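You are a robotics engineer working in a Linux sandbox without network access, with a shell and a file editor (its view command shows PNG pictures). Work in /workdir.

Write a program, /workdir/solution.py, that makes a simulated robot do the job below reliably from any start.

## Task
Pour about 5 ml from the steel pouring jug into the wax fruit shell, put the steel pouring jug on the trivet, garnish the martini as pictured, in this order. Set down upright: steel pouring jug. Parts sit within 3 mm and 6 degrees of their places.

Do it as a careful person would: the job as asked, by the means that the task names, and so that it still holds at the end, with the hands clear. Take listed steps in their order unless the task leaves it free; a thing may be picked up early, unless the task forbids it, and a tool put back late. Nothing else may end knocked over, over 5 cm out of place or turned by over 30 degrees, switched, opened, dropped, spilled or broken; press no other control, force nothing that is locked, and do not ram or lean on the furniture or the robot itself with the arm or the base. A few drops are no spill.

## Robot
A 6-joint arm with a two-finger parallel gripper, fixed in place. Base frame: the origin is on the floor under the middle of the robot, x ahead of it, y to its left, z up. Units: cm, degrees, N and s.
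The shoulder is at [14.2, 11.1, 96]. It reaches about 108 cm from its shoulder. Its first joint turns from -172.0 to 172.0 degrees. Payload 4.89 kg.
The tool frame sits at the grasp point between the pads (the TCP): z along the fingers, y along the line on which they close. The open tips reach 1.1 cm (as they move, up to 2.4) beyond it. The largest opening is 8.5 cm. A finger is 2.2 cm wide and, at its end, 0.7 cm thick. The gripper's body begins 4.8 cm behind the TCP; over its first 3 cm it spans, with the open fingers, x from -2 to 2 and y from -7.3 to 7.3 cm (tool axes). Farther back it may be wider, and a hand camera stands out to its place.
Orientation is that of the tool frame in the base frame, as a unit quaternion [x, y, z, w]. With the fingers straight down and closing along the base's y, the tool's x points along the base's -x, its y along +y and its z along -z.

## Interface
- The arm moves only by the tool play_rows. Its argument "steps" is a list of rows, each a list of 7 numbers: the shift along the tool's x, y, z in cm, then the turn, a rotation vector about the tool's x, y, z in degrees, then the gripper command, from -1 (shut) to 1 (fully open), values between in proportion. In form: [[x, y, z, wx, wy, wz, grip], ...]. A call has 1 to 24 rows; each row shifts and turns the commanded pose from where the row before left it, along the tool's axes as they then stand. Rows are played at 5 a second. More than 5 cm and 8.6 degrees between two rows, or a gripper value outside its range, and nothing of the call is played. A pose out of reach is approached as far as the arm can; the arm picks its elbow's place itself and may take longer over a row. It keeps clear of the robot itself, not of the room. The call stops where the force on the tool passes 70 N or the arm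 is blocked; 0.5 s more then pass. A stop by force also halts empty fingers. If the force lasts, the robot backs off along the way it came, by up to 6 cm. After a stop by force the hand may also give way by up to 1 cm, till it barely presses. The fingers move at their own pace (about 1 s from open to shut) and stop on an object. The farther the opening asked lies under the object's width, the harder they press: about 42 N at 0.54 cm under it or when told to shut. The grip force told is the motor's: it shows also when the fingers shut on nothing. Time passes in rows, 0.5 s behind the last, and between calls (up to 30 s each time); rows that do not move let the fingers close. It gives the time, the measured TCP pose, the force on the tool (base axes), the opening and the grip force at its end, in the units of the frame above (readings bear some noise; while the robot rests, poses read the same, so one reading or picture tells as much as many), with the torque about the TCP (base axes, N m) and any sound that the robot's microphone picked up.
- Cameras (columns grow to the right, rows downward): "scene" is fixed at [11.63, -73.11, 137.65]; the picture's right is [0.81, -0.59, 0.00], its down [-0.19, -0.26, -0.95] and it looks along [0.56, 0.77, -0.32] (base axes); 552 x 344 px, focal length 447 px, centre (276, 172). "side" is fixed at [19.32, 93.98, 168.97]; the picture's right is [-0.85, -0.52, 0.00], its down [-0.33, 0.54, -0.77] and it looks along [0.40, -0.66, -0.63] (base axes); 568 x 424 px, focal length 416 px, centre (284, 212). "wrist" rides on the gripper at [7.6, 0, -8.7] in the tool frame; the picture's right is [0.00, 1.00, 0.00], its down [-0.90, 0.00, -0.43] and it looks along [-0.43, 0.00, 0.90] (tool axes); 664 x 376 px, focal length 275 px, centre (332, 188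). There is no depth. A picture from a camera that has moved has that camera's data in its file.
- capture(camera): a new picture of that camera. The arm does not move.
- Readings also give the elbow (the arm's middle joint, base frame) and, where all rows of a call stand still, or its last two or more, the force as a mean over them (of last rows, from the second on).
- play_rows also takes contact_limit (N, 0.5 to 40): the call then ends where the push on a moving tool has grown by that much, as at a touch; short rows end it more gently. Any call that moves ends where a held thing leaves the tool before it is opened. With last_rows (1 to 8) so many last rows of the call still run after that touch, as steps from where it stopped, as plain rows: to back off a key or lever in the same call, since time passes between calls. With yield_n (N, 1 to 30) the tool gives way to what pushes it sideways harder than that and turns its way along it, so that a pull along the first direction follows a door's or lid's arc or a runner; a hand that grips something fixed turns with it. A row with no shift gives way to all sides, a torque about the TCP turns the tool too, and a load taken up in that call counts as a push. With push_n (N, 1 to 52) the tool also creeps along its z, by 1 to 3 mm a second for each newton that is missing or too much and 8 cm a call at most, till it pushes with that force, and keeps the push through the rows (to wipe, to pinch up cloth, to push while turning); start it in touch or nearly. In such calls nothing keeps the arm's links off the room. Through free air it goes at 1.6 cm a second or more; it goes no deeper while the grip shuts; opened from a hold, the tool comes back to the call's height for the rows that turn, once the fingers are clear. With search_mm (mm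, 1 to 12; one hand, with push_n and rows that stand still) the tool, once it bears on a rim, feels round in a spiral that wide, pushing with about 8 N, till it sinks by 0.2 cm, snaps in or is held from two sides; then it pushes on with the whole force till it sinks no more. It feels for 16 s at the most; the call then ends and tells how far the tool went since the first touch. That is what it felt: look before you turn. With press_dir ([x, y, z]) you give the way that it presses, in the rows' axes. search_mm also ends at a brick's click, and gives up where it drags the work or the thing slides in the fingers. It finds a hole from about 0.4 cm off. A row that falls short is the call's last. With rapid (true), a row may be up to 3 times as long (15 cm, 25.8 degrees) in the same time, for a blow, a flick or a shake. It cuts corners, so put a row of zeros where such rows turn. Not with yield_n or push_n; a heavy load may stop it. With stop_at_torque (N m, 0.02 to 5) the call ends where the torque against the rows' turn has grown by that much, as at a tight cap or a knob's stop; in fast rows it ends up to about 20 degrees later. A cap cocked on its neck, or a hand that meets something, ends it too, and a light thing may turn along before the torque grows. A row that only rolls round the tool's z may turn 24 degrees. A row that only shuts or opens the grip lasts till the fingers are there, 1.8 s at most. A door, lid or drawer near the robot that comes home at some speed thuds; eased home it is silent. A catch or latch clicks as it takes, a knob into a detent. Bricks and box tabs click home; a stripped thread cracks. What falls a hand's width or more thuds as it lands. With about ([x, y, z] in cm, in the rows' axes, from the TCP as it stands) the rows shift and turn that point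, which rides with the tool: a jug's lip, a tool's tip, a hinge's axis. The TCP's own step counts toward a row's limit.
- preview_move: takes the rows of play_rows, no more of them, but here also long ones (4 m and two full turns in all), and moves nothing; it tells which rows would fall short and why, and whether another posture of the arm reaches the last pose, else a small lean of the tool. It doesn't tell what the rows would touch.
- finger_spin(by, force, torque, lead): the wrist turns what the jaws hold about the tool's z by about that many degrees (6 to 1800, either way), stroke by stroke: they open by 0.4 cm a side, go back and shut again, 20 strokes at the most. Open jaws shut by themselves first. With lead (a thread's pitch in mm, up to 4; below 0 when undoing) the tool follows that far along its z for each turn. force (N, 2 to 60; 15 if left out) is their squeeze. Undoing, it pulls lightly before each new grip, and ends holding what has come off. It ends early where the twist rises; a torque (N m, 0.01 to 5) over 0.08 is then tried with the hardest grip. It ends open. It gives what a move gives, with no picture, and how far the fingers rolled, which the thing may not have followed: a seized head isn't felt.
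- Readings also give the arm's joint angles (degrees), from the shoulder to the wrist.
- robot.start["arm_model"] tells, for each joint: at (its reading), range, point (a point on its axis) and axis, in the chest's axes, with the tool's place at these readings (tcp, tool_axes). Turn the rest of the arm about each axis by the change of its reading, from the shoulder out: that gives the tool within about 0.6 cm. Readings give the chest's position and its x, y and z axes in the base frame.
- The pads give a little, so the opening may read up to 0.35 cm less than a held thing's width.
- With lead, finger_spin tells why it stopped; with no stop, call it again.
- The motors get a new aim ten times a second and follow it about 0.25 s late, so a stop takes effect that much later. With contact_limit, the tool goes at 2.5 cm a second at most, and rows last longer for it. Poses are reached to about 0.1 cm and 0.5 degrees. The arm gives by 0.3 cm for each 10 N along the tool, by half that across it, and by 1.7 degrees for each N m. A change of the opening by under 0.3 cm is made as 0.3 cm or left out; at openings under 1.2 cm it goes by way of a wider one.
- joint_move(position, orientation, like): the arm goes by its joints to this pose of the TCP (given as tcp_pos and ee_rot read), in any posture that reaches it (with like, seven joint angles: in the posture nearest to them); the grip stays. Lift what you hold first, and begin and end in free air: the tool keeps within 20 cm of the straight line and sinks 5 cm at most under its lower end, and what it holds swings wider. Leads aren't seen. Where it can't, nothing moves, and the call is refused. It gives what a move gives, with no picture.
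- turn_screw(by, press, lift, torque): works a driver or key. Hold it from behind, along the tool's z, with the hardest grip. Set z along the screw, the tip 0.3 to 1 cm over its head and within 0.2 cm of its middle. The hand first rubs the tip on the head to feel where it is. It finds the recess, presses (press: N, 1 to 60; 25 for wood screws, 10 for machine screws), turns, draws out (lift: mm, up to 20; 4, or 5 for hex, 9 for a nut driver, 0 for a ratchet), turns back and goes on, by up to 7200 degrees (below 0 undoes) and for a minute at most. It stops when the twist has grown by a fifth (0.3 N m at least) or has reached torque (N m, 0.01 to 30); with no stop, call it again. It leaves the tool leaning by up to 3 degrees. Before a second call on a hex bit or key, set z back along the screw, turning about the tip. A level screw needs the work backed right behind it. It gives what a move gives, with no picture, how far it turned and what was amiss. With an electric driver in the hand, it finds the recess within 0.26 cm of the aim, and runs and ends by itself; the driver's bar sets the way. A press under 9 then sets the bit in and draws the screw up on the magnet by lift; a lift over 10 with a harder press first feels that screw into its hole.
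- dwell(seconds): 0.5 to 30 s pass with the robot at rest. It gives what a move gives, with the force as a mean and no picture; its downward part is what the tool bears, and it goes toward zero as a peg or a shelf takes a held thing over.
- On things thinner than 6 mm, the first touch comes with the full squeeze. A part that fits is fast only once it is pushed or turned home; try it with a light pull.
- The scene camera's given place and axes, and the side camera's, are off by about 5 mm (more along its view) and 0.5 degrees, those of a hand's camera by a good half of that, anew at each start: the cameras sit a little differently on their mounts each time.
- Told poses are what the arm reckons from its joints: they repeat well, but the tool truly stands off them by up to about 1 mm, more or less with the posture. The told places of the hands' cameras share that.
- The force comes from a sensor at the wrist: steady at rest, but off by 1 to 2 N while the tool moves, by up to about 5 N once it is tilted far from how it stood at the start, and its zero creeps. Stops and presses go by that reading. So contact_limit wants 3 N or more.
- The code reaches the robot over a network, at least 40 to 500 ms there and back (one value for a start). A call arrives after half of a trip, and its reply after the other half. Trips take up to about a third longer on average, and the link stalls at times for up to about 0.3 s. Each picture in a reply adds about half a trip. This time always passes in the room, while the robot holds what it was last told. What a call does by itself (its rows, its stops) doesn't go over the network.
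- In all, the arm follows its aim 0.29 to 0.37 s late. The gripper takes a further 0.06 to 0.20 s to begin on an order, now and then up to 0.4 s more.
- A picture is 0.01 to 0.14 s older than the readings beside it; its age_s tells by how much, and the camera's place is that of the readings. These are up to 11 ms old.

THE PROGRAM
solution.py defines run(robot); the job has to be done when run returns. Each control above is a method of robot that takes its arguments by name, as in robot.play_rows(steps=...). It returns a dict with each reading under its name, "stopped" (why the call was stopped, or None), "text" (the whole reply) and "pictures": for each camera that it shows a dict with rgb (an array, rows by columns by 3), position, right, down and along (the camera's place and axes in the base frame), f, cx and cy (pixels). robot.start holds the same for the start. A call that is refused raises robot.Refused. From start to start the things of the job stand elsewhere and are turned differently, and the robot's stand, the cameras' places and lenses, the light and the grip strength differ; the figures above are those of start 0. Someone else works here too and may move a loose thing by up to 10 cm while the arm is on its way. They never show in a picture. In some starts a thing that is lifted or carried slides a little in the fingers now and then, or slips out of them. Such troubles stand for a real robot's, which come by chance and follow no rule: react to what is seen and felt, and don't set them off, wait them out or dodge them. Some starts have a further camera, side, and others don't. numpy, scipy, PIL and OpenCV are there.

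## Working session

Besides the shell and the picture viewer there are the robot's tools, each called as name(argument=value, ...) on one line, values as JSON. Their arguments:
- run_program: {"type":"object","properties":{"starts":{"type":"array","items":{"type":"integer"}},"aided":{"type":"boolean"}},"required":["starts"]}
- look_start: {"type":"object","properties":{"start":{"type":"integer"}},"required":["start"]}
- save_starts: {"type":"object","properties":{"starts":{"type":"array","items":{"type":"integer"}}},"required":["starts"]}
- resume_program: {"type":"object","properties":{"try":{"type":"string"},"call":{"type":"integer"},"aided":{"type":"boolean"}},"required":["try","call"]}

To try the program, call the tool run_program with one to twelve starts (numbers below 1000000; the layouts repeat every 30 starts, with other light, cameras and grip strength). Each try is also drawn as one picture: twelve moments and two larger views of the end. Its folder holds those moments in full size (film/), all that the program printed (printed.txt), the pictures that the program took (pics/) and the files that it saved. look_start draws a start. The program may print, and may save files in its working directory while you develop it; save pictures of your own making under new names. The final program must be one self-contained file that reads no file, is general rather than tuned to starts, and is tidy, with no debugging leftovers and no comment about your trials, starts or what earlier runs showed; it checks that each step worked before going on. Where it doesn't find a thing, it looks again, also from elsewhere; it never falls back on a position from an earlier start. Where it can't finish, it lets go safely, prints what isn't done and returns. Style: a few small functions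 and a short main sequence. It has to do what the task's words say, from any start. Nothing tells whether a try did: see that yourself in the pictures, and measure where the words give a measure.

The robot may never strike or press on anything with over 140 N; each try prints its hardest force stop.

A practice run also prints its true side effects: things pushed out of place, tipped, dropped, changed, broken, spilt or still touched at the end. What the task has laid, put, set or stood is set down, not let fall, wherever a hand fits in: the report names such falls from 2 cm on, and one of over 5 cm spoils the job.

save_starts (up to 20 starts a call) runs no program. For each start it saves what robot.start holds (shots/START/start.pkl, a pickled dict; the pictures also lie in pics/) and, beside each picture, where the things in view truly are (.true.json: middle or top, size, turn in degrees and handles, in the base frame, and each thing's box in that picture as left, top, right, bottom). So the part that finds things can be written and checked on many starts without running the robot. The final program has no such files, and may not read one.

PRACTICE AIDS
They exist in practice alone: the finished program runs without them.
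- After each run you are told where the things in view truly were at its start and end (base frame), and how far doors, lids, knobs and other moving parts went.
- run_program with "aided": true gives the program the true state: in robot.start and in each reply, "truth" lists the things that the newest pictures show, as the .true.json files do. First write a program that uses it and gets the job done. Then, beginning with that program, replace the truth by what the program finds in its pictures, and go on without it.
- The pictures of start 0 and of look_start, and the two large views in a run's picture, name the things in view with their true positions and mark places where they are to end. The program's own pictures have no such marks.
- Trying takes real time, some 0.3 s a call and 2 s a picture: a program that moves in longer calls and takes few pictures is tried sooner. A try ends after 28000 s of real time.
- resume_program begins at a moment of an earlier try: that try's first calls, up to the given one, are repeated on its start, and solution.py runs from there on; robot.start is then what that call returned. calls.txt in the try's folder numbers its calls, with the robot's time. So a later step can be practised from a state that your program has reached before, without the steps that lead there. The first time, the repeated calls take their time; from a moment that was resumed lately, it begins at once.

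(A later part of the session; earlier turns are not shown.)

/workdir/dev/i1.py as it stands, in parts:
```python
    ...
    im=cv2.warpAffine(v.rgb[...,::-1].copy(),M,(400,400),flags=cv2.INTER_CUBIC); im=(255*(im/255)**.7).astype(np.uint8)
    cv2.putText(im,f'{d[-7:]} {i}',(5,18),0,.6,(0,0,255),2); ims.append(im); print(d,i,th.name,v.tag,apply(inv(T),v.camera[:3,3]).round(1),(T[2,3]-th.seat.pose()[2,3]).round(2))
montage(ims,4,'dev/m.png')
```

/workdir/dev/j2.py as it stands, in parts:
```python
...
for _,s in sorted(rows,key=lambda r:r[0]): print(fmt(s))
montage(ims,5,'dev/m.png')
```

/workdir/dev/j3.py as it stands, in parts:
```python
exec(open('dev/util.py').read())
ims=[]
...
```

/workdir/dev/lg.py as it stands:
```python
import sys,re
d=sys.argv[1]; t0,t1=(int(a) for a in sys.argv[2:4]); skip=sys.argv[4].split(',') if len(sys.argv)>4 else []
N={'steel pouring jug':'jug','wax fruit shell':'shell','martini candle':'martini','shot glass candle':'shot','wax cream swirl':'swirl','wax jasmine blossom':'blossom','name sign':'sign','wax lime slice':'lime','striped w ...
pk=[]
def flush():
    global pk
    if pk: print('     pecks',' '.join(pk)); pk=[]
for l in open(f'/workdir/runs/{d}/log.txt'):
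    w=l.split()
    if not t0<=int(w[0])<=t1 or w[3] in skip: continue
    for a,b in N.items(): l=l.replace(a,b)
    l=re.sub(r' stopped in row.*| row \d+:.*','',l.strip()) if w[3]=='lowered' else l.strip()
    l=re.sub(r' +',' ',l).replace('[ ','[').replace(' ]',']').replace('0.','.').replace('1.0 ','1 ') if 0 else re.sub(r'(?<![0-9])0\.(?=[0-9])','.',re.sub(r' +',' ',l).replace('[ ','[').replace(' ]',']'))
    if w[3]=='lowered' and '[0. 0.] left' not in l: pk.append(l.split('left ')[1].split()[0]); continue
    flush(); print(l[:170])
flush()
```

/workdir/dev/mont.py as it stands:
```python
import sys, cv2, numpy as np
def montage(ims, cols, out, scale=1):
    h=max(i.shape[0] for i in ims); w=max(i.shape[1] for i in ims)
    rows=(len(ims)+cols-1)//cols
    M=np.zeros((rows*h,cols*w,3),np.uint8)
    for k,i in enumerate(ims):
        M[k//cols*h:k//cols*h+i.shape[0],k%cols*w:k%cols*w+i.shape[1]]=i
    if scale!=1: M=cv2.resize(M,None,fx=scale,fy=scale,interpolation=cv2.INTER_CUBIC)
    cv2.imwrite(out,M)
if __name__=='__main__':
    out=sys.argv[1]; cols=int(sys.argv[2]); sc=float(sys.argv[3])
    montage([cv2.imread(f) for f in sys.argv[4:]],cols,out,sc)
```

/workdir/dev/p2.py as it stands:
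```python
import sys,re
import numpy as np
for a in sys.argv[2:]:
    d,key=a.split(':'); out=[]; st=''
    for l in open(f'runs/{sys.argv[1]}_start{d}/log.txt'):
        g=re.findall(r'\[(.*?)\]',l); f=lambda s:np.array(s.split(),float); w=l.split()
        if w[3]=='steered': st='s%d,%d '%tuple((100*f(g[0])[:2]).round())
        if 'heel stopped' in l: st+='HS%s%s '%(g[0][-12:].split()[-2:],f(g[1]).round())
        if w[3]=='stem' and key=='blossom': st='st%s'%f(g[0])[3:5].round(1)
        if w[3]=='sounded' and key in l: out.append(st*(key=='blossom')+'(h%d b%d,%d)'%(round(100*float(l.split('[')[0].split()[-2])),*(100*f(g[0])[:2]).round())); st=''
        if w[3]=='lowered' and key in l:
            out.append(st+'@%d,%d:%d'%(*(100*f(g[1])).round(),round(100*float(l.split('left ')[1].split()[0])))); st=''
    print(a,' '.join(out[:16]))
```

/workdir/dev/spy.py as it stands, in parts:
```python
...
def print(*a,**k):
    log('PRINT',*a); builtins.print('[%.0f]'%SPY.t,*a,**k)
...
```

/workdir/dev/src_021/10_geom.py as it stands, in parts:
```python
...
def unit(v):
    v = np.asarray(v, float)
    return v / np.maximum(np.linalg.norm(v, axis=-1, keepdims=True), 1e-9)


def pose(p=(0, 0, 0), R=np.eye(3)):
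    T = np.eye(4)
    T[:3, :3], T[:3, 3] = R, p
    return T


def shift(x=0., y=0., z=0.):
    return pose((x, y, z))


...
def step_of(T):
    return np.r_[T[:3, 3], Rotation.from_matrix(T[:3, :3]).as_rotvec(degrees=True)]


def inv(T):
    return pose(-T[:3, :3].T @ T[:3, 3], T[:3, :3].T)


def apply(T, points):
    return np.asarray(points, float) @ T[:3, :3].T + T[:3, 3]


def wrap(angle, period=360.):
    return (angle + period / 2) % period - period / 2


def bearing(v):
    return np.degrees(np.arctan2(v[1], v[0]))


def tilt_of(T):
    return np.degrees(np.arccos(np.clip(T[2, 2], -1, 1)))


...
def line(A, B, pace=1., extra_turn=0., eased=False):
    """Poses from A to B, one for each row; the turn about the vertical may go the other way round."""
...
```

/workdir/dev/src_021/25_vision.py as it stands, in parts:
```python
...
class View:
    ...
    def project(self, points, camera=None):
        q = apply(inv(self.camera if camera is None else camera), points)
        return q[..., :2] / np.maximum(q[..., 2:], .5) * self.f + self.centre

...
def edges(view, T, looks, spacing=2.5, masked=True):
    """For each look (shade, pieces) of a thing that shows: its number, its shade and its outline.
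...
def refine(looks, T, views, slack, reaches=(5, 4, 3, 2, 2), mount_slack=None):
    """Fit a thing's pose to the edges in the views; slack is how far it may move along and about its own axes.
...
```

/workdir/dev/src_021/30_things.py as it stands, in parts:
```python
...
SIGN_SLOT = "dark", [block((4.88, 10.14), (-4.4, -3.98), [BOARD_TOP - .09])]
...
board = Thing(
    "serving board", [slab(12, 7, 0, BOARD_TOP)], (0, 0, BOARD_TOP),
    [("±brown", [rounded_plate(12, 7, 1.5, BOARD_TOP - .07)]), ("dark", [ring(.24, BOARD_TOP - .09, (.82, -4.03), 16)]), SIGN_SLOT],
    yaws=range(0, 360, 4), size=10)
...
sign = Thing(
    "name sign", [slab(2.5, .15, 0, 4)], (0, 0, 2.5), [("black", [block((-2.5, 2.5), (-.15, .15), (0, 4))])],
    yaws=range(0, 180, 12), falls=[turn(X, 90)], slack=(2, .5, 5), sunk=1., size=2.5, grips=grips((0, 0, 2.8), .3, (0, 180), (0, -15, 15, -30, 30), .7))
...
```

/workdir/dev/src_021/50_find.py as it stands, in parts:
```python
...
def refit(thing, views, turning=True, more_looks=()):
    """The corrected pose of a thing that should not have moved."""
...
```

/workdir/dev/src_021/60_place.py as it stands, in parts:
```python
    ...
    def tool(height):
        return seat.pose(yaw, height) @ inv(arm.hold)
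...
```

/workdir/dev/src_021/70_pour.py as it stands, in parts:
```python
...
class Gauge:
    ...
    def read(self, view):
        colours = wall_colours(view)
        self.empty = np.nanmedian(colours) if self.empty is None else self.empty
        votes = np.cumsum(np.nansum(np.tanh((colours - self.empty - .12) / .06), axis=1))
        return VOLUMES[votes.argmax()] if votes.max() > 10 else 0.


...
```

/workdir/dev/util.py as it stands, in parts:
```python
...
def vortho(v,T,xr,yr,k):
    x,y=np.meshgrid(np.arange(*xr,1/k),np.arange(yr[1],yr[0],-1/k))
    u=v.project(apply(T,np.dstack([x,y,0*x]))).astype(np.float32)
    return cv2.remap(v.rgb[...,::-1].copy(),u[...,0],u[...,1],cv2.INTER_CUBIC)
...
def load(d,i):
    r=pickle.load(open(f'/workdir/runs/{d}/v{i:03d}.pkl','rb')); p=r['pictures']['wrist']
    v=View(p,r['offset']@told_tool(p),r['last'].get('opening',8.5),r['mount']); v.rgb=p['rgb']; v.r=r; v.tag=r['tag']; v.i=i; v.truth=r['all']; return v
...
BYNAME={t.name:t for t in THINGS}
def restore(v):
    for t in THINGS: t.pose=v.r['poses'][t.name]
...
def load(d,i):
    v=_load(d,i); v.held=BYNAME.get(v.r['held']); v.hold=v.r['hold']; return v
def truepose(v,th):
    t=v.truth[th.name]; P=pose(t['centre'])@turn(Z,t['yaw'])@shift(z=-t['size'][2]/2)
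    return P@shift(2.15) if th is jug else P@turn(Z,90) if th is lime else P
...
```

```bash
cd /workdir && cat > dev/i2.py <<'EOF'
exec(open('dev/util.py').read())
ims=[]
for d,i in [a.split(':') for a in sys.argv[2:]]:
    v=load(sys.argv[1]+'_start'+d,int(i)); restore(v); th=v.held
    T=v.tool@v.hold; r=4
    c=v.project(T[:3,3]+.3*Z); k=300/(r*275/apply(inv(v.camera),T[:3,3])[2])
    M=np.array([[-k,0,300+k*c[0]],[0,-k,300+k*c[1]]])
    im=cv2.warpAffine(v.rgb[...,::-1].copy(),M,(600,600),flags=cv2.INTER_CUBIC); im=(255*(im/255)**.6).astype(np.uint8)
    for P,looks,col in (T,th.looks,(0,255,0)),(th.seat.base.pose,[th.seat.look],(0,0,255)):
        for _,sh,p,n,uv in edges(v,P,looks,5):
            for a in uv: cv2.circle(im,tuple((16*(M[:,:2]@a+M[:,2])).round().astype(int)),16,col,-1,cv2.LINE_AA,4)
    cv2.putText(im,f'{d[-7:]} {i}',(5,18),0,.6,(0,0,255),2); ims.append(im); print(d,i,th.name,v.tag,apply(inv(T),v.camera[:3,3]).round(1),(T[2,3]-th.seat.pose()[2,3]).round(2), 'board err',step_of(inv(truepose(v,board))@board.pose) if v.truth else '', 'sign err',step_of(inv(T)@truepose(v,sign)) if v.truth else '')
montage(ims,3,'dev/m.png')
EOF
python dev/i2.py 021 1:145 3:174 8:174 10:144 13:140 17:154; python - <<'EOF'
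import pickle
r=pickle.load(open('/workdir/runs/021_start10/v144.pkl','rb'))
print(r['all']['name sign'],r['all']['serving board'])
EOF
```

```text
1 145 name sign assemble/insert/feel_for_seat/sound [11.5 -0.1  7.6] 0.99 board err [-0.14  -0.11   0.018 -0.    -0.     0.205] sign err [  -0.034   -0.028   -0.007   -0.244   -0.292 -179.827]
3 174 name sign assemble/insert/feel_for_seat/sound [-11.5  -0.5   7.8] 1.0 board err [ 0.056  0.044  0.012 -0.     0.    -0.556] sign err [  0.059   0.01   -0.009   0.326   0.116 179.889]
8 174 name sign assemble/insert/feel_for_seat/sound [-1.6  0.1 15.8] 0.97 board err [-0.099  0.016  0.005 -0.    -0.    -0.94 ] sign err [ -0.11    0.001   0.026   0.156   0.154 179.629]
10 144 name sign assemble/insert/feel_for_seat/sound [-1.   0.2 15.5] 0.98 board err [-0.076  0.012 -0.006 -0.    -0.    -0.999] sign err [  -0.017   -0.041    0.026    0.035    0.031 -179.85 ]
13 140 name sign assemble/insert/feel_for_seat/sound [-1.5  0.  14.8] 0.99 board err [-0.02   0.153  0.003  0.    -0.    -0.619] sign err [ -0.004  -0.034   0.003   0.052   0.314 179.65 ]
17 154 name sign assemble/insert/feel_for_seat/sound [-1.5  0.1 15.9] 1.0 board err [-0.008  0.172 -0.013 -0.    -0.    -2.168] sign err [   0.02    -0.013    0.009   -0.28     0.286 -179.926]
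{'name': 'name sign', 'centre': [42.2, 20.4, 93.8], 'size': [5.0, 0.3, 4.0], 'yaw': 89.0, 'tilt': 0, 'foot_top_z': [91.8, 95.8]} {'name': 'serving board', 'centre': [45.7, 27.7, 90.9], 'size': [24.0, 14.0, 1.8], 'yaw': -90.0, 'tilt': 0, 'foot_top_z': [90.0, 91.8]}
```

View /workdir/dev/m.png

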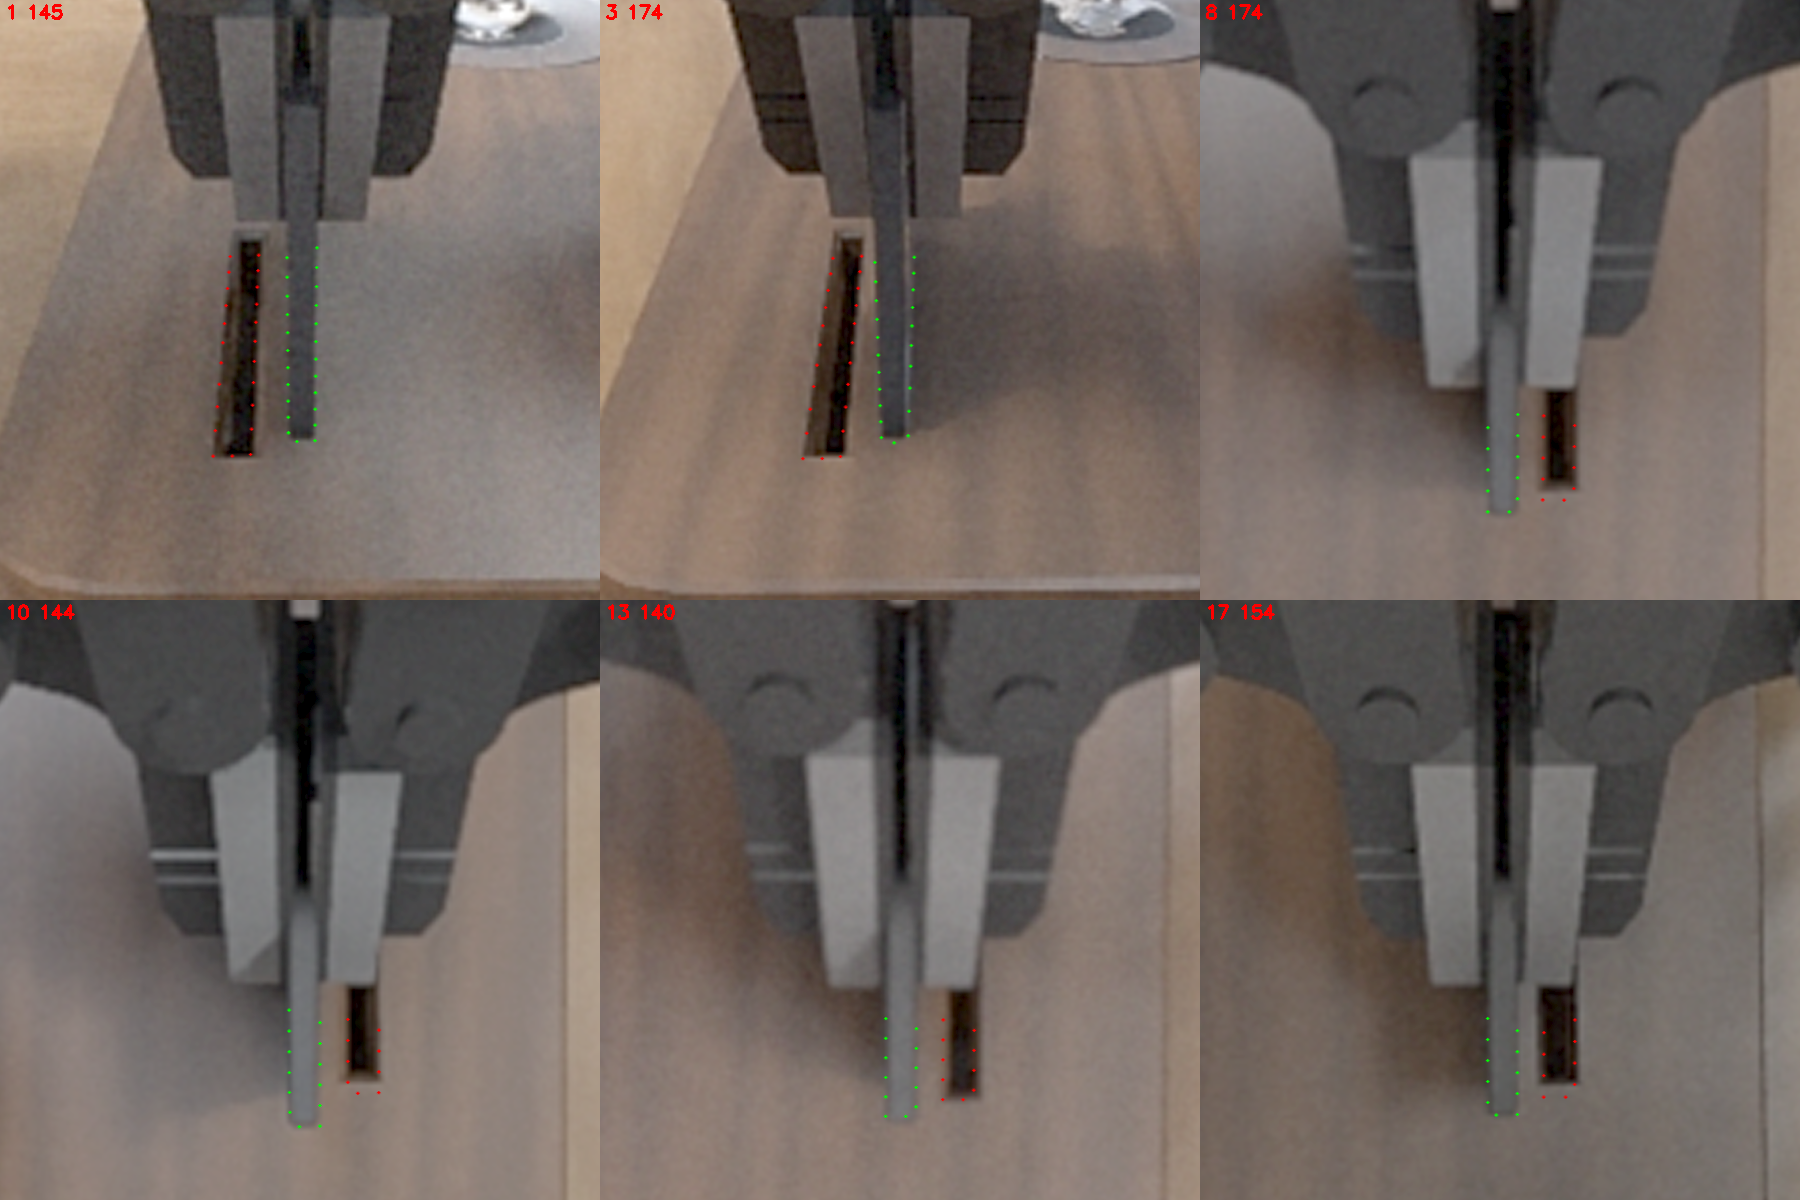

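```bash
cd /workdir && cat > dev/i3.py <<'EOF'
exec(open('dev/util.py').read())
for s in (1,3,4,7,8,10,13,17,20,22,24,27):
    d=f'021_start{s}'; out=[]; last=None
    for f in sorted(glob.glob(f'runs/{d}/v*.pkl')):
        r=pickle.load(open(f,'rb')); P=r['poses']['serving board']; t=r['all'].get('serving board')
        if P is None or t is None or r['tag'].startswith(('survey','calib')): continue
        key=(t['yaw'],round(wrap(bearing(P[:,0])-t['yaw'],180)*4)/4)
        if key!=last: out.append('v%s(%s) %d:%+.2f'%(f[-7:-4],(r['held'] or '-').split()[0][:4],*key))
        last=key
    print(s,' | '.join(out))
EOF
python dev/i3.py
cat > dev/i4.py <<'EOF'
exec(open('dev/util.py').read())
ims=[]
for d,i in [a.split(':') for a in sys.argv[2:]]:
    v=load(sys.argv[1]+'_start'+d,int(i)); restore(v)
    s,T=refine([SIGN_SLOT],board.pose,[v],[.3,.3,0,0,0,2])
    im=vortho(v,T@shift(7.51,-4.19,1.8),(-3,3),(-.6,.6),150); im=(255*(im/255)**.6).astype(np.uint8)
    for x in (-2.7,-2.6,-2.5,2.5,2.6,2.7):
        cv2.line(im,(int((x+3)*150),0),(int((x+3)*150),35),(0,255,0),1)
    for y in (-.25,-.15,.15,.25):
        cv2.line(im,(0,int((.6-y)*150)),(25,int((.6-y)*150)),(0,255,0),1); cv2.line(im,(440,int((.6-y)*150)),(450,int((.6-y)*150)),(0,255,0),1)
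    cv2.putText(im,f'{d} {i} '+str(apply(inv(T@shift(7.51,-4.19,1.8)),v.camera[:3,3]).round(1)),(100,18),0,.6,(0,0,255),2); ims.append(im)
montage(ims,2,'dev/m.png')
EOF
python dev/i4.py 021 1:141 1:142 1:144 3:170 3:171 8:170 8:171 10:140 10:141 13:137 13:138 17:150 17:151 22:140
```

```text
1 v026(-) 171:+0.25 | v089(mart) 172:-0.75 | v104(shot) 171:+0.25
3 v026(-) -105:-0.50
4 v026(-) 22:-0.25
7 v044(-) 166:-0.25 | v145(shot) 165:+0.75
8 v026(-) -72:-0.25 | v073(-) -71:-1.25 | v099(-) -71:+0.00 | v121(mart) -70:-1.00
10 v026(-) -91:+0.00 | v082(mart) -90:-1.00
13 v026(-) -59:+0.50 | v086(mart) -58:-0.50
17 v026(-) -10:-0.25 | v085(mart) -9:-1.25 | v112(shot) -8:-2.25
20 v026(-) -23:+0.50 | v081(mart) -22:-0.50
22 v026(-) -139:+0.50 | v095(shot) -140:+1.50
24 v026(-) 112:+0.50 | v092(mart) 113:-0.50
27 v032(-) 98:+0.00 | v158(mart) 99:-1.00 | v173(shot) 98:+0.00
```

View /workdir/dev/m.png

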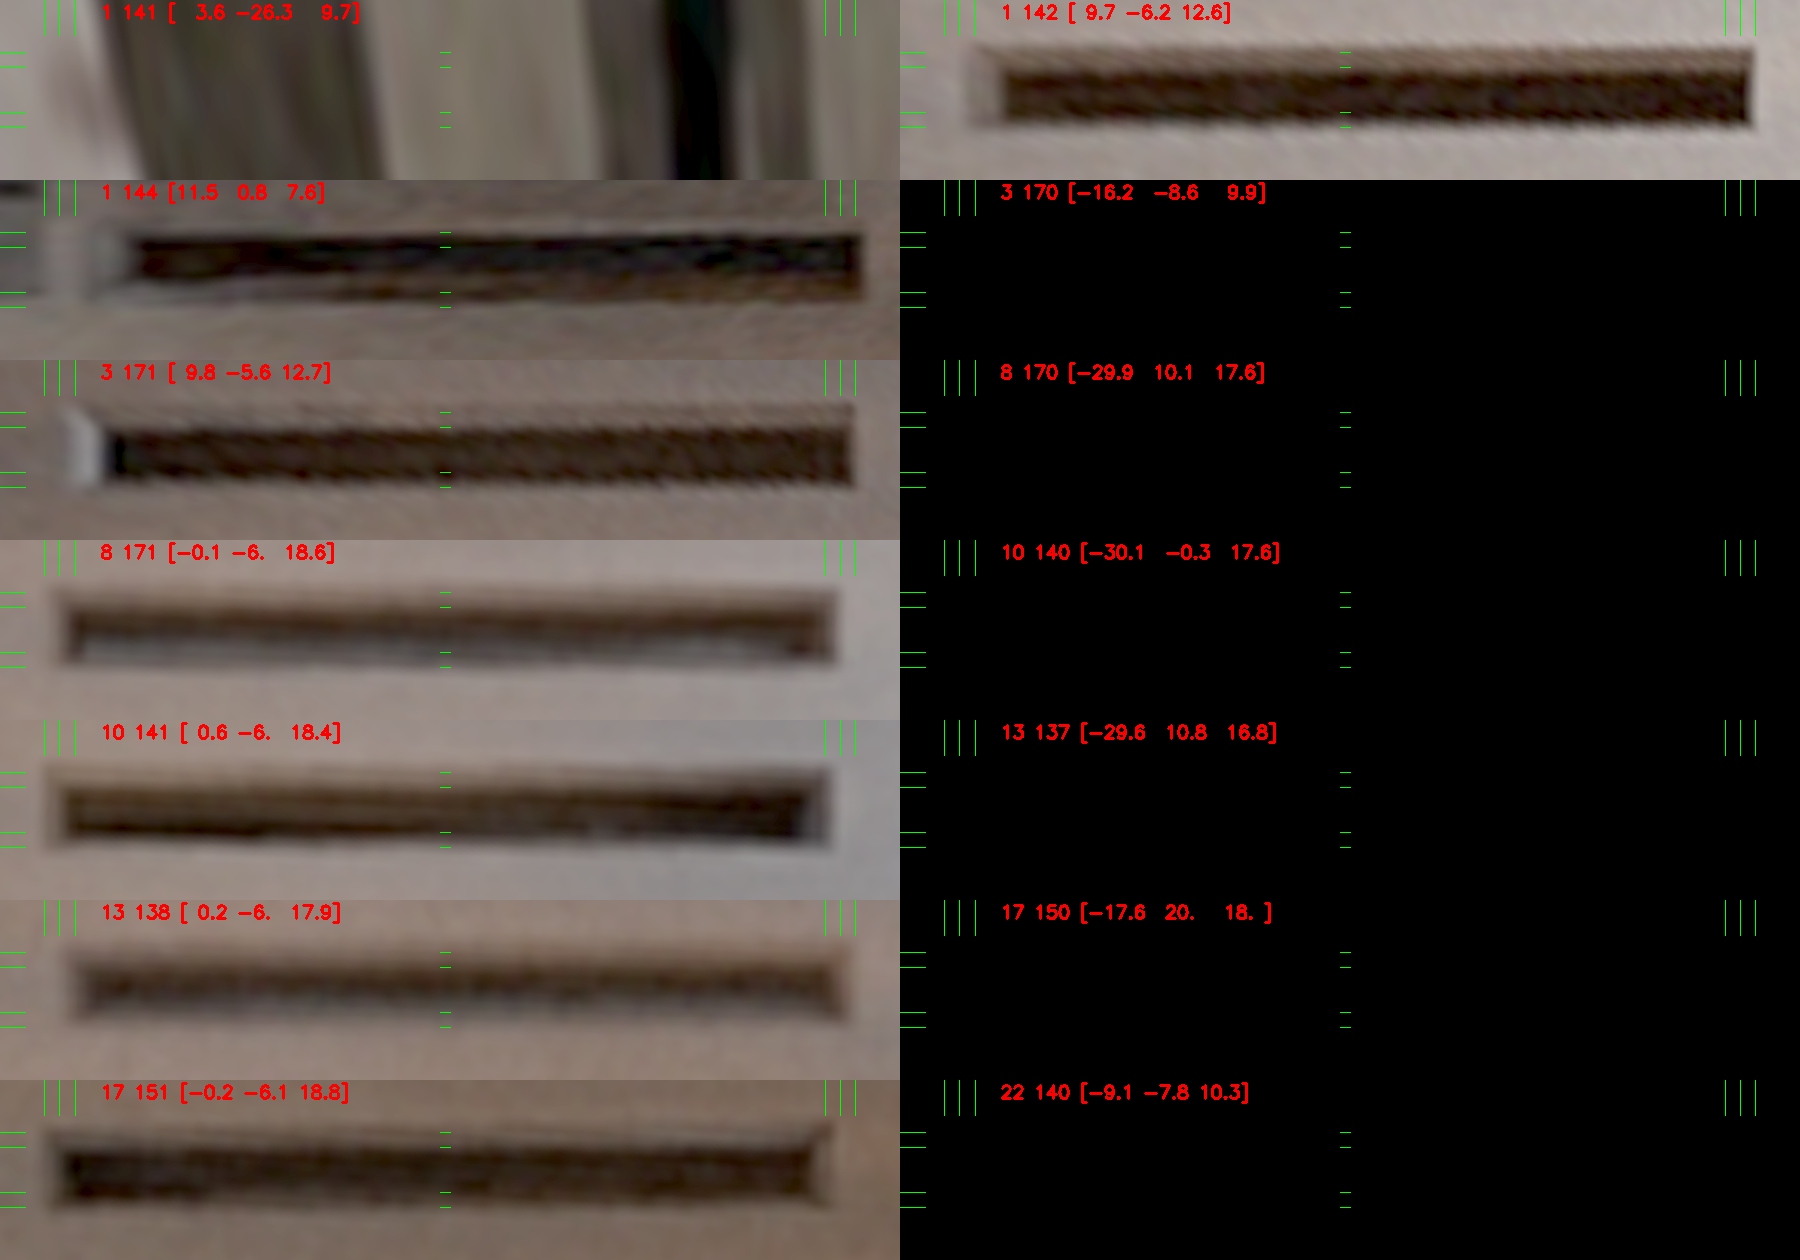

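```bash
cd /workdir && python dev/p2.py 021 1:martini 3:martini 4:martini 7:martini 8:martini 10:martini 13:martini 17:martini 20:martini 22:martini 24:martini 27:martini; python dev/p2.py 019 $(ls -d runs/019_start* | sed 's/.*start//;s/$/:martini/'); python dev/lg.py 021_start10 265 400 steered | head -50
```

```text
1:martini (h17 b0,0) @3,0:35 (h-3 b0,0) @2,-3:37 (h0 b0,0) @1,0:42 (h2 b0,0) @-2,-5:44 (h1 b0,0) @2,-2:36 (h0 b0,0) @-1,2:19
3:martini (h15 b0,0) @-1,-3:35 (h-2 b0,0) @2,-5:34 (h3 b0,0) @-8,5:4
4:martini (h12 b0,0) @1,-3:27 (h-2 b0,0) @-8,2:23 (h17 b0,0) HS['0.2', '-0.33'][-4. -4.  0.] @0,-2:45 (h-2 b0,0) @-2,-5:4
7:martini (h10 b0,0) HS['0.2', '-0.33'][ 5. -1.  4.] @-1,-4:47 (h-6 b0,0) HS['0.2', '-0.33'][5. 0. 3.] @0,-2:50 (h3 b0,0) HS['0.2', '-0.33'][2. 2. 3.] @1,3:50 (h-2 b0,0) @1,-1:54 (h4 b0,0) @0,0:47 (h-2 b0,0) @3,-2:43 (h-2 b0,0) @0,-4:40 (h-3 b0,0) HS['0.2', '-0.33'][2. 2. 2.] @0,-3:54
8:martini (h13 b0,0) @2,-14:8 (h10 b0,0) @-2,-3:9
10:martini (h17 b0,0) @0,0:41 (h-1 b0,0) @2,2:39 (h0 b0,0) @-1,2:32 (h2 b0,0) @2,-2:4
13:martini (h16 b0,0) @-2,-4:7
17:martini (h13 b0,0) @-10,11:7 (h11 b0,0) HS['0.2', '-0.33'][-0.  1.  2.] @2,5:41 (h1 b0,0) @4,-2:7
20:martini (h12 b0,0) @1,12:10 (h15 b0,0) @5,6:11
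22:martini (h4 b0,0) @3,0:48 (h9 b0,0) @-6,1:-1
24:martini (h13 b0,0) @7,-6:7
27:martini (h29 b0,0) @3,6:6 (h9 b0,0) @0,-1:39 (h4 b0,0) @1,1:8
0:martini @5,-5:10
1:martini 
13:martini @-4,4:53 @15,6:44 @8,6:48 @-13,16:56 @-14,-2:53 @-10,-15:68 @4,-12:68 @27,1:65 @26,12:59 @17,23:58 @-3,37:73 @-18,20:69 @-33,21:70 @-34,-9:70 @-28,-17:67 @-16,-24:70
14:martini @1,4:58 @14,0:60 @7,14:23 @-3,1:56 @15,5:11
15:martini @3,-4:52 @16,2:60 @6,14:62 @-8,15:61 @-15,-2:51 @-5,-9:47 @5,-14:20
17:martini @3,10:8 @2,1:63 @15,-6:63 @14,13:56 @-2,15:44 @-16,0:67 @-11,-16:63 @8,-13:61 @43,-4:63 @29,15:57 @13,26:53 @4,25:14
2:martini @4,-1:66 @18,3:58 @6,15:67 @-2,10:65 @-16,3:69 @-6,-18:69 @11,-11:66 @35,-2:11
26:martini @2,0:59 @13,5:10
27:martini 
5:martini @-4,5:53 @15,1:53 @5,12:58 @-16,14:57 @-20,1:57 @-8,-10:57 @2,-7:56 @25,0:11
7:martini 
9:martini @4,-3:58 @10,-5:57 @13,9:50 @-12,14:61 @-18,-1:59 @-7,-16:63 @8,-13:61 @29,-3:13 @-6,-5:59 @13,-1:9 @2,1:49 @15,-1:36 @5,4:17
271 v72 c154 inspect martini .54 [-.07 -0. 0.] .00
271 v72 c154 plan martini .89 [-.79 -0. -6.42 -92.71 -0. -154.29] [.76 0.]
280 v75 c161 refit martini .47 [-.01 -.04 -0. 0. -0. 0.] 3
284 v75 c163 gripped martini [-.07 .04 .07 .17 -.06 -.05] .73 24.60 [-.1 -.5 3.7]
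286 v75 c164 lifted .73 24.50 [.2 -.4 -.1]
286 v76 c165 hold martini .80 [-.11 .01 -.01 -.09 -.62 .16]
299 v79 c173 hold martini .64 [.02 .01 .01 -.01 0. .01]
299 v79 c173 refit board .50 [.13 .09 -0. 0. -0. -0.] 3
304 v80 c176 sounded martini .17 .00 [0. 0. 0.]
305 v80 c177 heel 1.40
316 v80 c182 lowered martini [0. 0.] left .41 [0. 0.] [3.2 2.2 .4]
322 v81 c186 sounded martini -.01 .00 [0. 0. 0.]
322 v81 c187 heel 1.40
333 v81 c192 lowered martini [0. 0.] left .39 [.02 .02] [4.7 3.3 3.5]
339 v82 c196 sounded martini -.00 .00 [0. 0. 0.]
340 v82 c197 heel 1.40
     pecks .32
356 v83 c206 sounded martini .02 .00 [0. 0. 0.]
357 v83 c207 heel 1.40
     pecks .04
380 v87 c221 inspect martini .57 [.05 -.13 -.04] .00
380 v87 c221 refit board .50 [-.02 -.28 -0. 0. 0. 0.] 3
380 v87 c221 seated martini [-0. .27 0.] .00 -2.10
380 v87 c221 STEP assemble shot
387 v90 c227 inspect shot .40 [-.01 -.13 0.] .27
387 v90 c227 plan shot .23 [-0. -0. -5.7 -0. -0. -105.] [4.2 30.]
394 v93 c234 refit shot .49 [-.03 .01 -0. -.06 -0. 0.] 3
398 v93 c236 gripped shot [.02 -.01 -.02 .04 .11 .05] 4.21 18.90 [-.5 -.2 .8]
400 v93 c237 lifted 4.21 19.40 [.1 .1 -.7]
```

```bash
cd /workdir && cat > dev/i5.py <<'EOF'
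exec(open('dev/util.py').read())
th=BYNAME[sys.argv[2]]
for s in sys.argv[3:]:
    d=f'{sys.argv[1]}_start{s}'; n=0
    for f in sorted(glob.glob(f'runs/{d}/v*.pkl')):
        r=pickle.load(open(f,'rb'))
        if r['held']!=th.name or not r['tag'].endswith('sound'): continue
        n+=1
        if n>3: continue
        v=load(d,int(f[-7:-4])); restore(v); T=v.tool@v.hold
        y=unit(v.tool[:3,1]*[1,1,0]); x=np.cross(y,Z); x*=np.sign(x@v.tool[:3,2]+1e-9); R=np.array([x,y,Z])
        t=v.truth[th.name]; b=th.seat.base
        eh=R@(np.array(t['centre'])-apply(T,[0,0,t['size'][2]/2])); es=R@((truepose(v,b)@th.seat.mouth)[:3,3]-(b.pose@th.seat.mouth)[:3,3])
        print(s,v.i,'lean %.0f'%(180-tilt_of(v.tool)),'held err',eh.round(2),'tilt',t['tilt'],'%.1f'%tilt_of(T),'seat err',es[:2].round(2),'rel',(eh-es)[:2].round(2))
EOF
python dev/i5.py 021 'martini candle' 1 3 4 7 8 10 13 17 20 22 24 27
```

```text
1 83 lean 55 held err [ 0.07 -0.02  0.08] tilt 1 0.0 seat err [-0.01 -0.02] rel [ 0.08 -0.  ]
1 84 lean 55 held err [0.13 0.02 0.06] tilt 1 0.2 seat err [-0.02 -0.12] rel [0.15 0.14]
1 85 lean 55 held err [ 0.13 -0.04  0.06] tilt 1 0.0 seat err [-0.12 -0.11] rel [0.25 0.07]
3 79 lean 55 held err [0.18 0.04 0.09] tilt 1 0.0 seat err [ 0.03 -0.02] rel [0.15 0.07]
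3 80 lean 55 held err [ 0.16 -0.02  0.1 ] tilt 1 0.0 seat err [-0.02  0.06] rel [ 0.18 -0.08]
3 81 lean 55 held err [0.13 0.02 0.08] tilt 1 0.0 seat err [-0.02  0.06] rel [ 0.15 -0.04]
4 87 lean 80 held err [-0.11  0.02  0.18] tilt 3 0.0 seat err [-0.09 -0.01] rel [-0.02  0.03]
4 88 lean 80 held err [-0.15 -0.04  0.18] tilt 3 0.0 seat err [-0.05  0.08] rel [-0.1  -0.13]
4 99 lean 61 held err [-0.01  0.07  0.1 ] tilt 0 0.0 seat err [-0.09  0.11] rel [ 0.08 -0.04]
7 106 lean 90 held err [ 0.18 -0.08 -0.01] tilt 1 0.0 seat err [-0.07 -0.09] rel [0.25 0.  ]
7 107 lean 89 held err [ 0.2  -0.05 -0.11] tilt 1 0.6 seat err [ 0.05 -0.16] rel [0.15 0.1 ]
7 108 lean 90 held err [ 0.14 -0.1  -0.  ] tilt 1 0.3 seat err [ 0.18 -0.23] rel [-0.03  0.12]
8 108 lean 62 held err [-0.   -0.04  0.08] tilt 1 0.5 seat err [0.09 0.17] rel [-0.09 -0.21]
8 120 lean 62 held err [ 0.04 -0.04  0.09] tilt 0 0.0 seat err [0.16 0.16] rel [-0.12 -0.2 ]
10 80 lean 61 held err [0.05 0.02 0.06] tilt 1 0.0 seat err [0.2  0.07] rel [-0.15 -0.06]
10 81 lean 61 held err [ 0.1  -0.04  0.07] tilt 1 0.0 seat err [0.1  0.17] rel [ 0.01 -0.21]
10 82 lean 62 held err [0.09 0.06 0.11] tilt 1 0.0 seat err [0.11 0.28] rel [-0.02 -0.22]
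13 85 lean 56 held err [ 0.08 -0.08  0.08] tilt 1 0.1 seat err [-0.08 -0.03] rel [ 0.16 -0.05]
17 84 lean 61 held err [0.   0.01 0.09] tilt 0 0.1 seat err [-0.    0.03] rel [ 0.   -0.01]
17 96 lean 61 held err [ 0.01 -0.01  0.04] tilt 1 0.0 seat err [0.03 0.17] rel [-0.02 -0.18]
17 97 lean 61 held err [-0.01  0.03  0.05] tilt 1 0.0 seat err [-0.04  0.25] rel [ 0.03 -0.22]
20 80 lean 61 held err [ 0.05  0.02 -0.02] tilt 0 0.4 seat err [-0.08  0.16] rel [ 0.13 -0.13]
20 92 lean 61 held err [0.07 0.04 0.07] tilt 0 0.0 seat err [0.14 0.02] rel [-0.07  0.02]
22 79 lean 56 held err [ 0.16 -0.03  0.05] tilt 1 0.3 seat err [0.24 0.18] rel [-0.08 -0.21]
22 80 lean 55 held err [ 0.16 -0.04  0.09] tilt 1 0.4 seat err [0.17 0.11] rel [-0.01 -0.15]
24 91 lean 61 held err [0.06 0.05 0.07] tilt 0 0.0 seat err [ 0.14 -0.  ] rel [-0.08  0.05]
27 145 lean 80 held err [ 0.43 -0.02  0.1 ] tilt 0 0.0 seat err [-0.02 -0.09] rel [0.45 0.07]
27 157 lean 62 held err [ 0.04 -0.03  0.05] tilt 0 0.4 seat err [0.13 0.18] rel [-0.1  -0.21]
27 158 lean 61 held err [ 0.07 -0.04  0.08] tilt 1 0.0 seat err [0.2  0.26] rel [-0.13 -0.3 ]
```

```bash
cd /workdir && sed -i 's/r=4$/r=float(os.environ.get("R",4))/; s/(T,th.looks,(0,255,0))/(T,th.held_looks or th.looks,(0,255,0))/; s/, .board err.*$/)/' dev/i2.py && R=5.5 python dev/i2.py 021 1:83 3:79 7:106 10:80 22:79 10:79
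```

```text
1 83 martini candle assemble/insert/feel_for_seat/sound [  3.  -11.4   5.2] 0.55
3 79 martini candle assemble/insert/feel_for_seat/sound [ -2.6 -11.6   5.7] 0.54
7 106 martini candle assemble/insert/feel_for_seat/sound [-7.   6.8 13.4] 0.64
10 80 martini candle assemble/insert/feel_for_seat/sound [11.9 -0.2  4.3] 0.57
22 79 martini candle assemble/insert/feel_for_seat/sound [12.1 -0.4  5.5] 0.58
10 79 martini candle assemble/insert/views_on_arrival [11.9 -0.2  4.1] 3.01
```

View /workdir/dev/m.png

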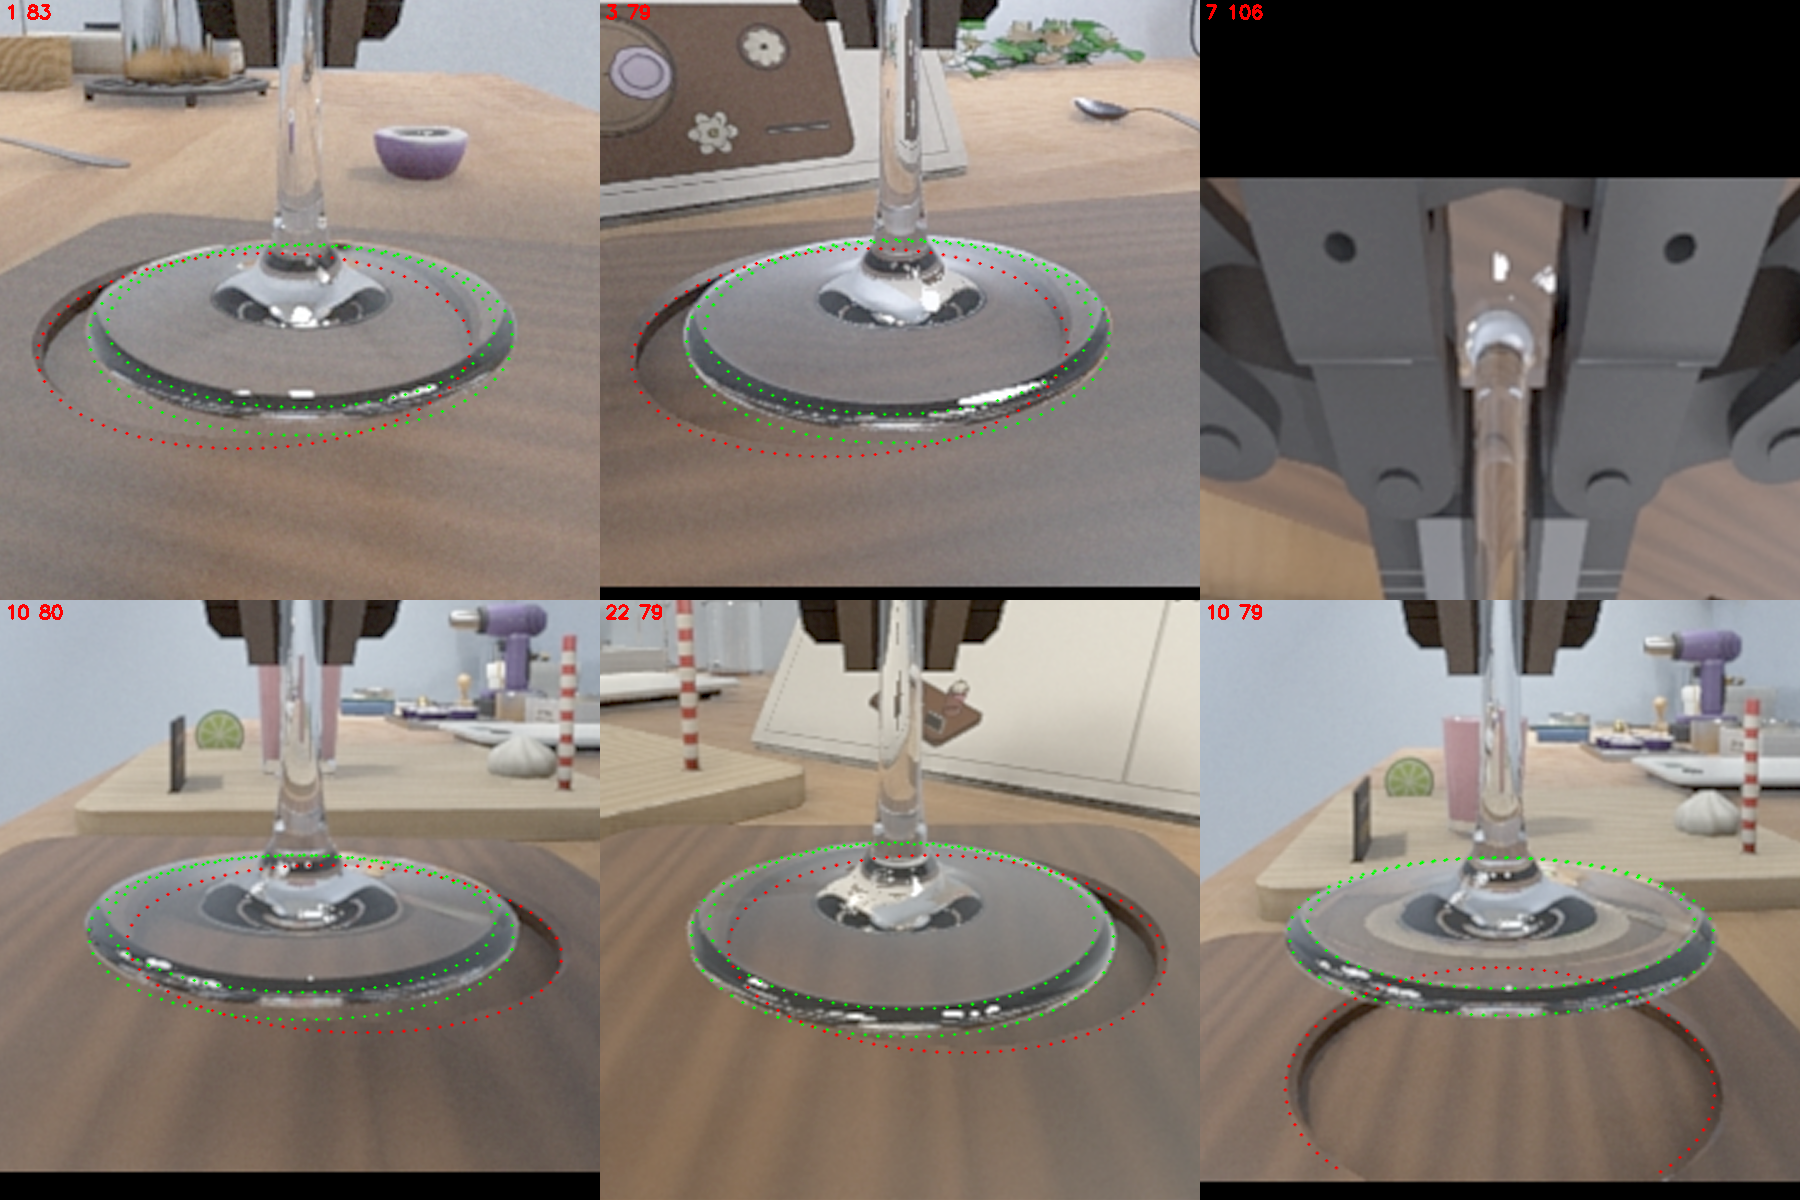

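```bash
cd /workdir && cat > dev/i6.py <<'EOF'
exec(open('dev/util.py').read())
for s in (1,3,4,7,8,10,13,17,20,22,24,27):
    d=f'021_start{s}'; R=[pickle.load(open(f,'rb')) for f in sorted(glob.glob(f'runs/{d}/v*.pkl'))]; out=[]
    for i,r in enumerate(R[:-1]):
        if r['tag'].endswith('insert/views_on_arrival') and R[i+1]['tag'].endswith('sound') and r['held'] and BYNAME[r['held']].seat.base is board:
            ids=[j+1 for j in range(i-2,i+1) if R[j]['tag']==r['tag']]; V=[load(d,j) for j in ids]; restore(V[-1]); th=V[-1].held
            for v in V: v.hold=R[i+1]['hold']
            t=V[-1].truth['serving board']; P0=board.pose
            try: P=refit(board,V,True,[th.seat.look]*(th is martini))
            except Trouble: out.append('fail'); continue
            out.append('%s %d %+.2f>%+.2f'%(th.name.split()[-1 if th in(sign,blossom) else 0][:4],t['yaw'],wrap(bearing(P0[:,0])-t['yaw'],180),wrap(bearing(P[:,0])-t['yaw'],180)))
    print(s,' | '.join(out))
EOF
python dev/i6.py
```

```text
1 mart 171 +0.21>-0.07 | shot 172 -0.79>-0.75 | blos 171 +0.21>+0.37 | sign 171 +0.21>+0.45 | sign 171 +0.21>+0.47
3 mart -105 -0.56>-0.96 | shot -105 -0.56>-0.19 | blos -105 -0.56>-0.07 | sign -105 -0.56>-0.35
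4 mart 22 -0.33>-0.28 | mart 22 -0.33>+0.02 | shot 22 -0.33>-0.13 | blos 22 -0.33>-0.62 | sign 22 -0.33>-0.42
7 mart 166 -0.22>-0.29 | mart 166 -0.22>+2.21 | shot 166 -0.22>-0.16 | blos 165 +0.78>+0.42
8 mart -71 +0.06>-0.17 | mart -71 +0.06>-2.48 | shot -70 -0.94>-0.44 | blos -70 -0.94>+0.05 | sign -70 -0.94>-0.06
10 mart -91 +0.00>+0.14 | shot -90 -1.00>-0.86 | blos -90 -1.00>-0.36 | sign -90 -1.00>-0.29
13 mart -59 +0.38>+0.15 | shot -58 -0.62>-0.29 | blos -58 -0.62>+0.03 | sign -58 -0.62>+0.07
17 mart -10 -0.17>+0.03 | mart -9 -1.17>-1.65 | shot -9 -1.17>+0.38 | blos -8 -2.17>-0.27 | sign -8 -2.17>-0.45
20 mart -23 +0.40>+0.68 | mart -22 -0.60>-0.13 | shot -22 -0.60>+0.30 | blos -22 -0.60>-0.10 | sign -22 -0.60>-0.41
22 mart -139 +0.38>-0.27 | shot -139 +0.38>-0.12 | blos -140 +1.38>-0.04 | sign -140 +1.38>-0.06
24 mart 112 +0.38>-0.50 | shot 113 -0.62>-0.05 | blos 113 -0.62>-0.44
27 mart 98 +0.03>-0.06 | mart 98 +0.03>-0.19 | shot 99 -0.97>-0.25 | blos 98 +0.03>+0.39
```

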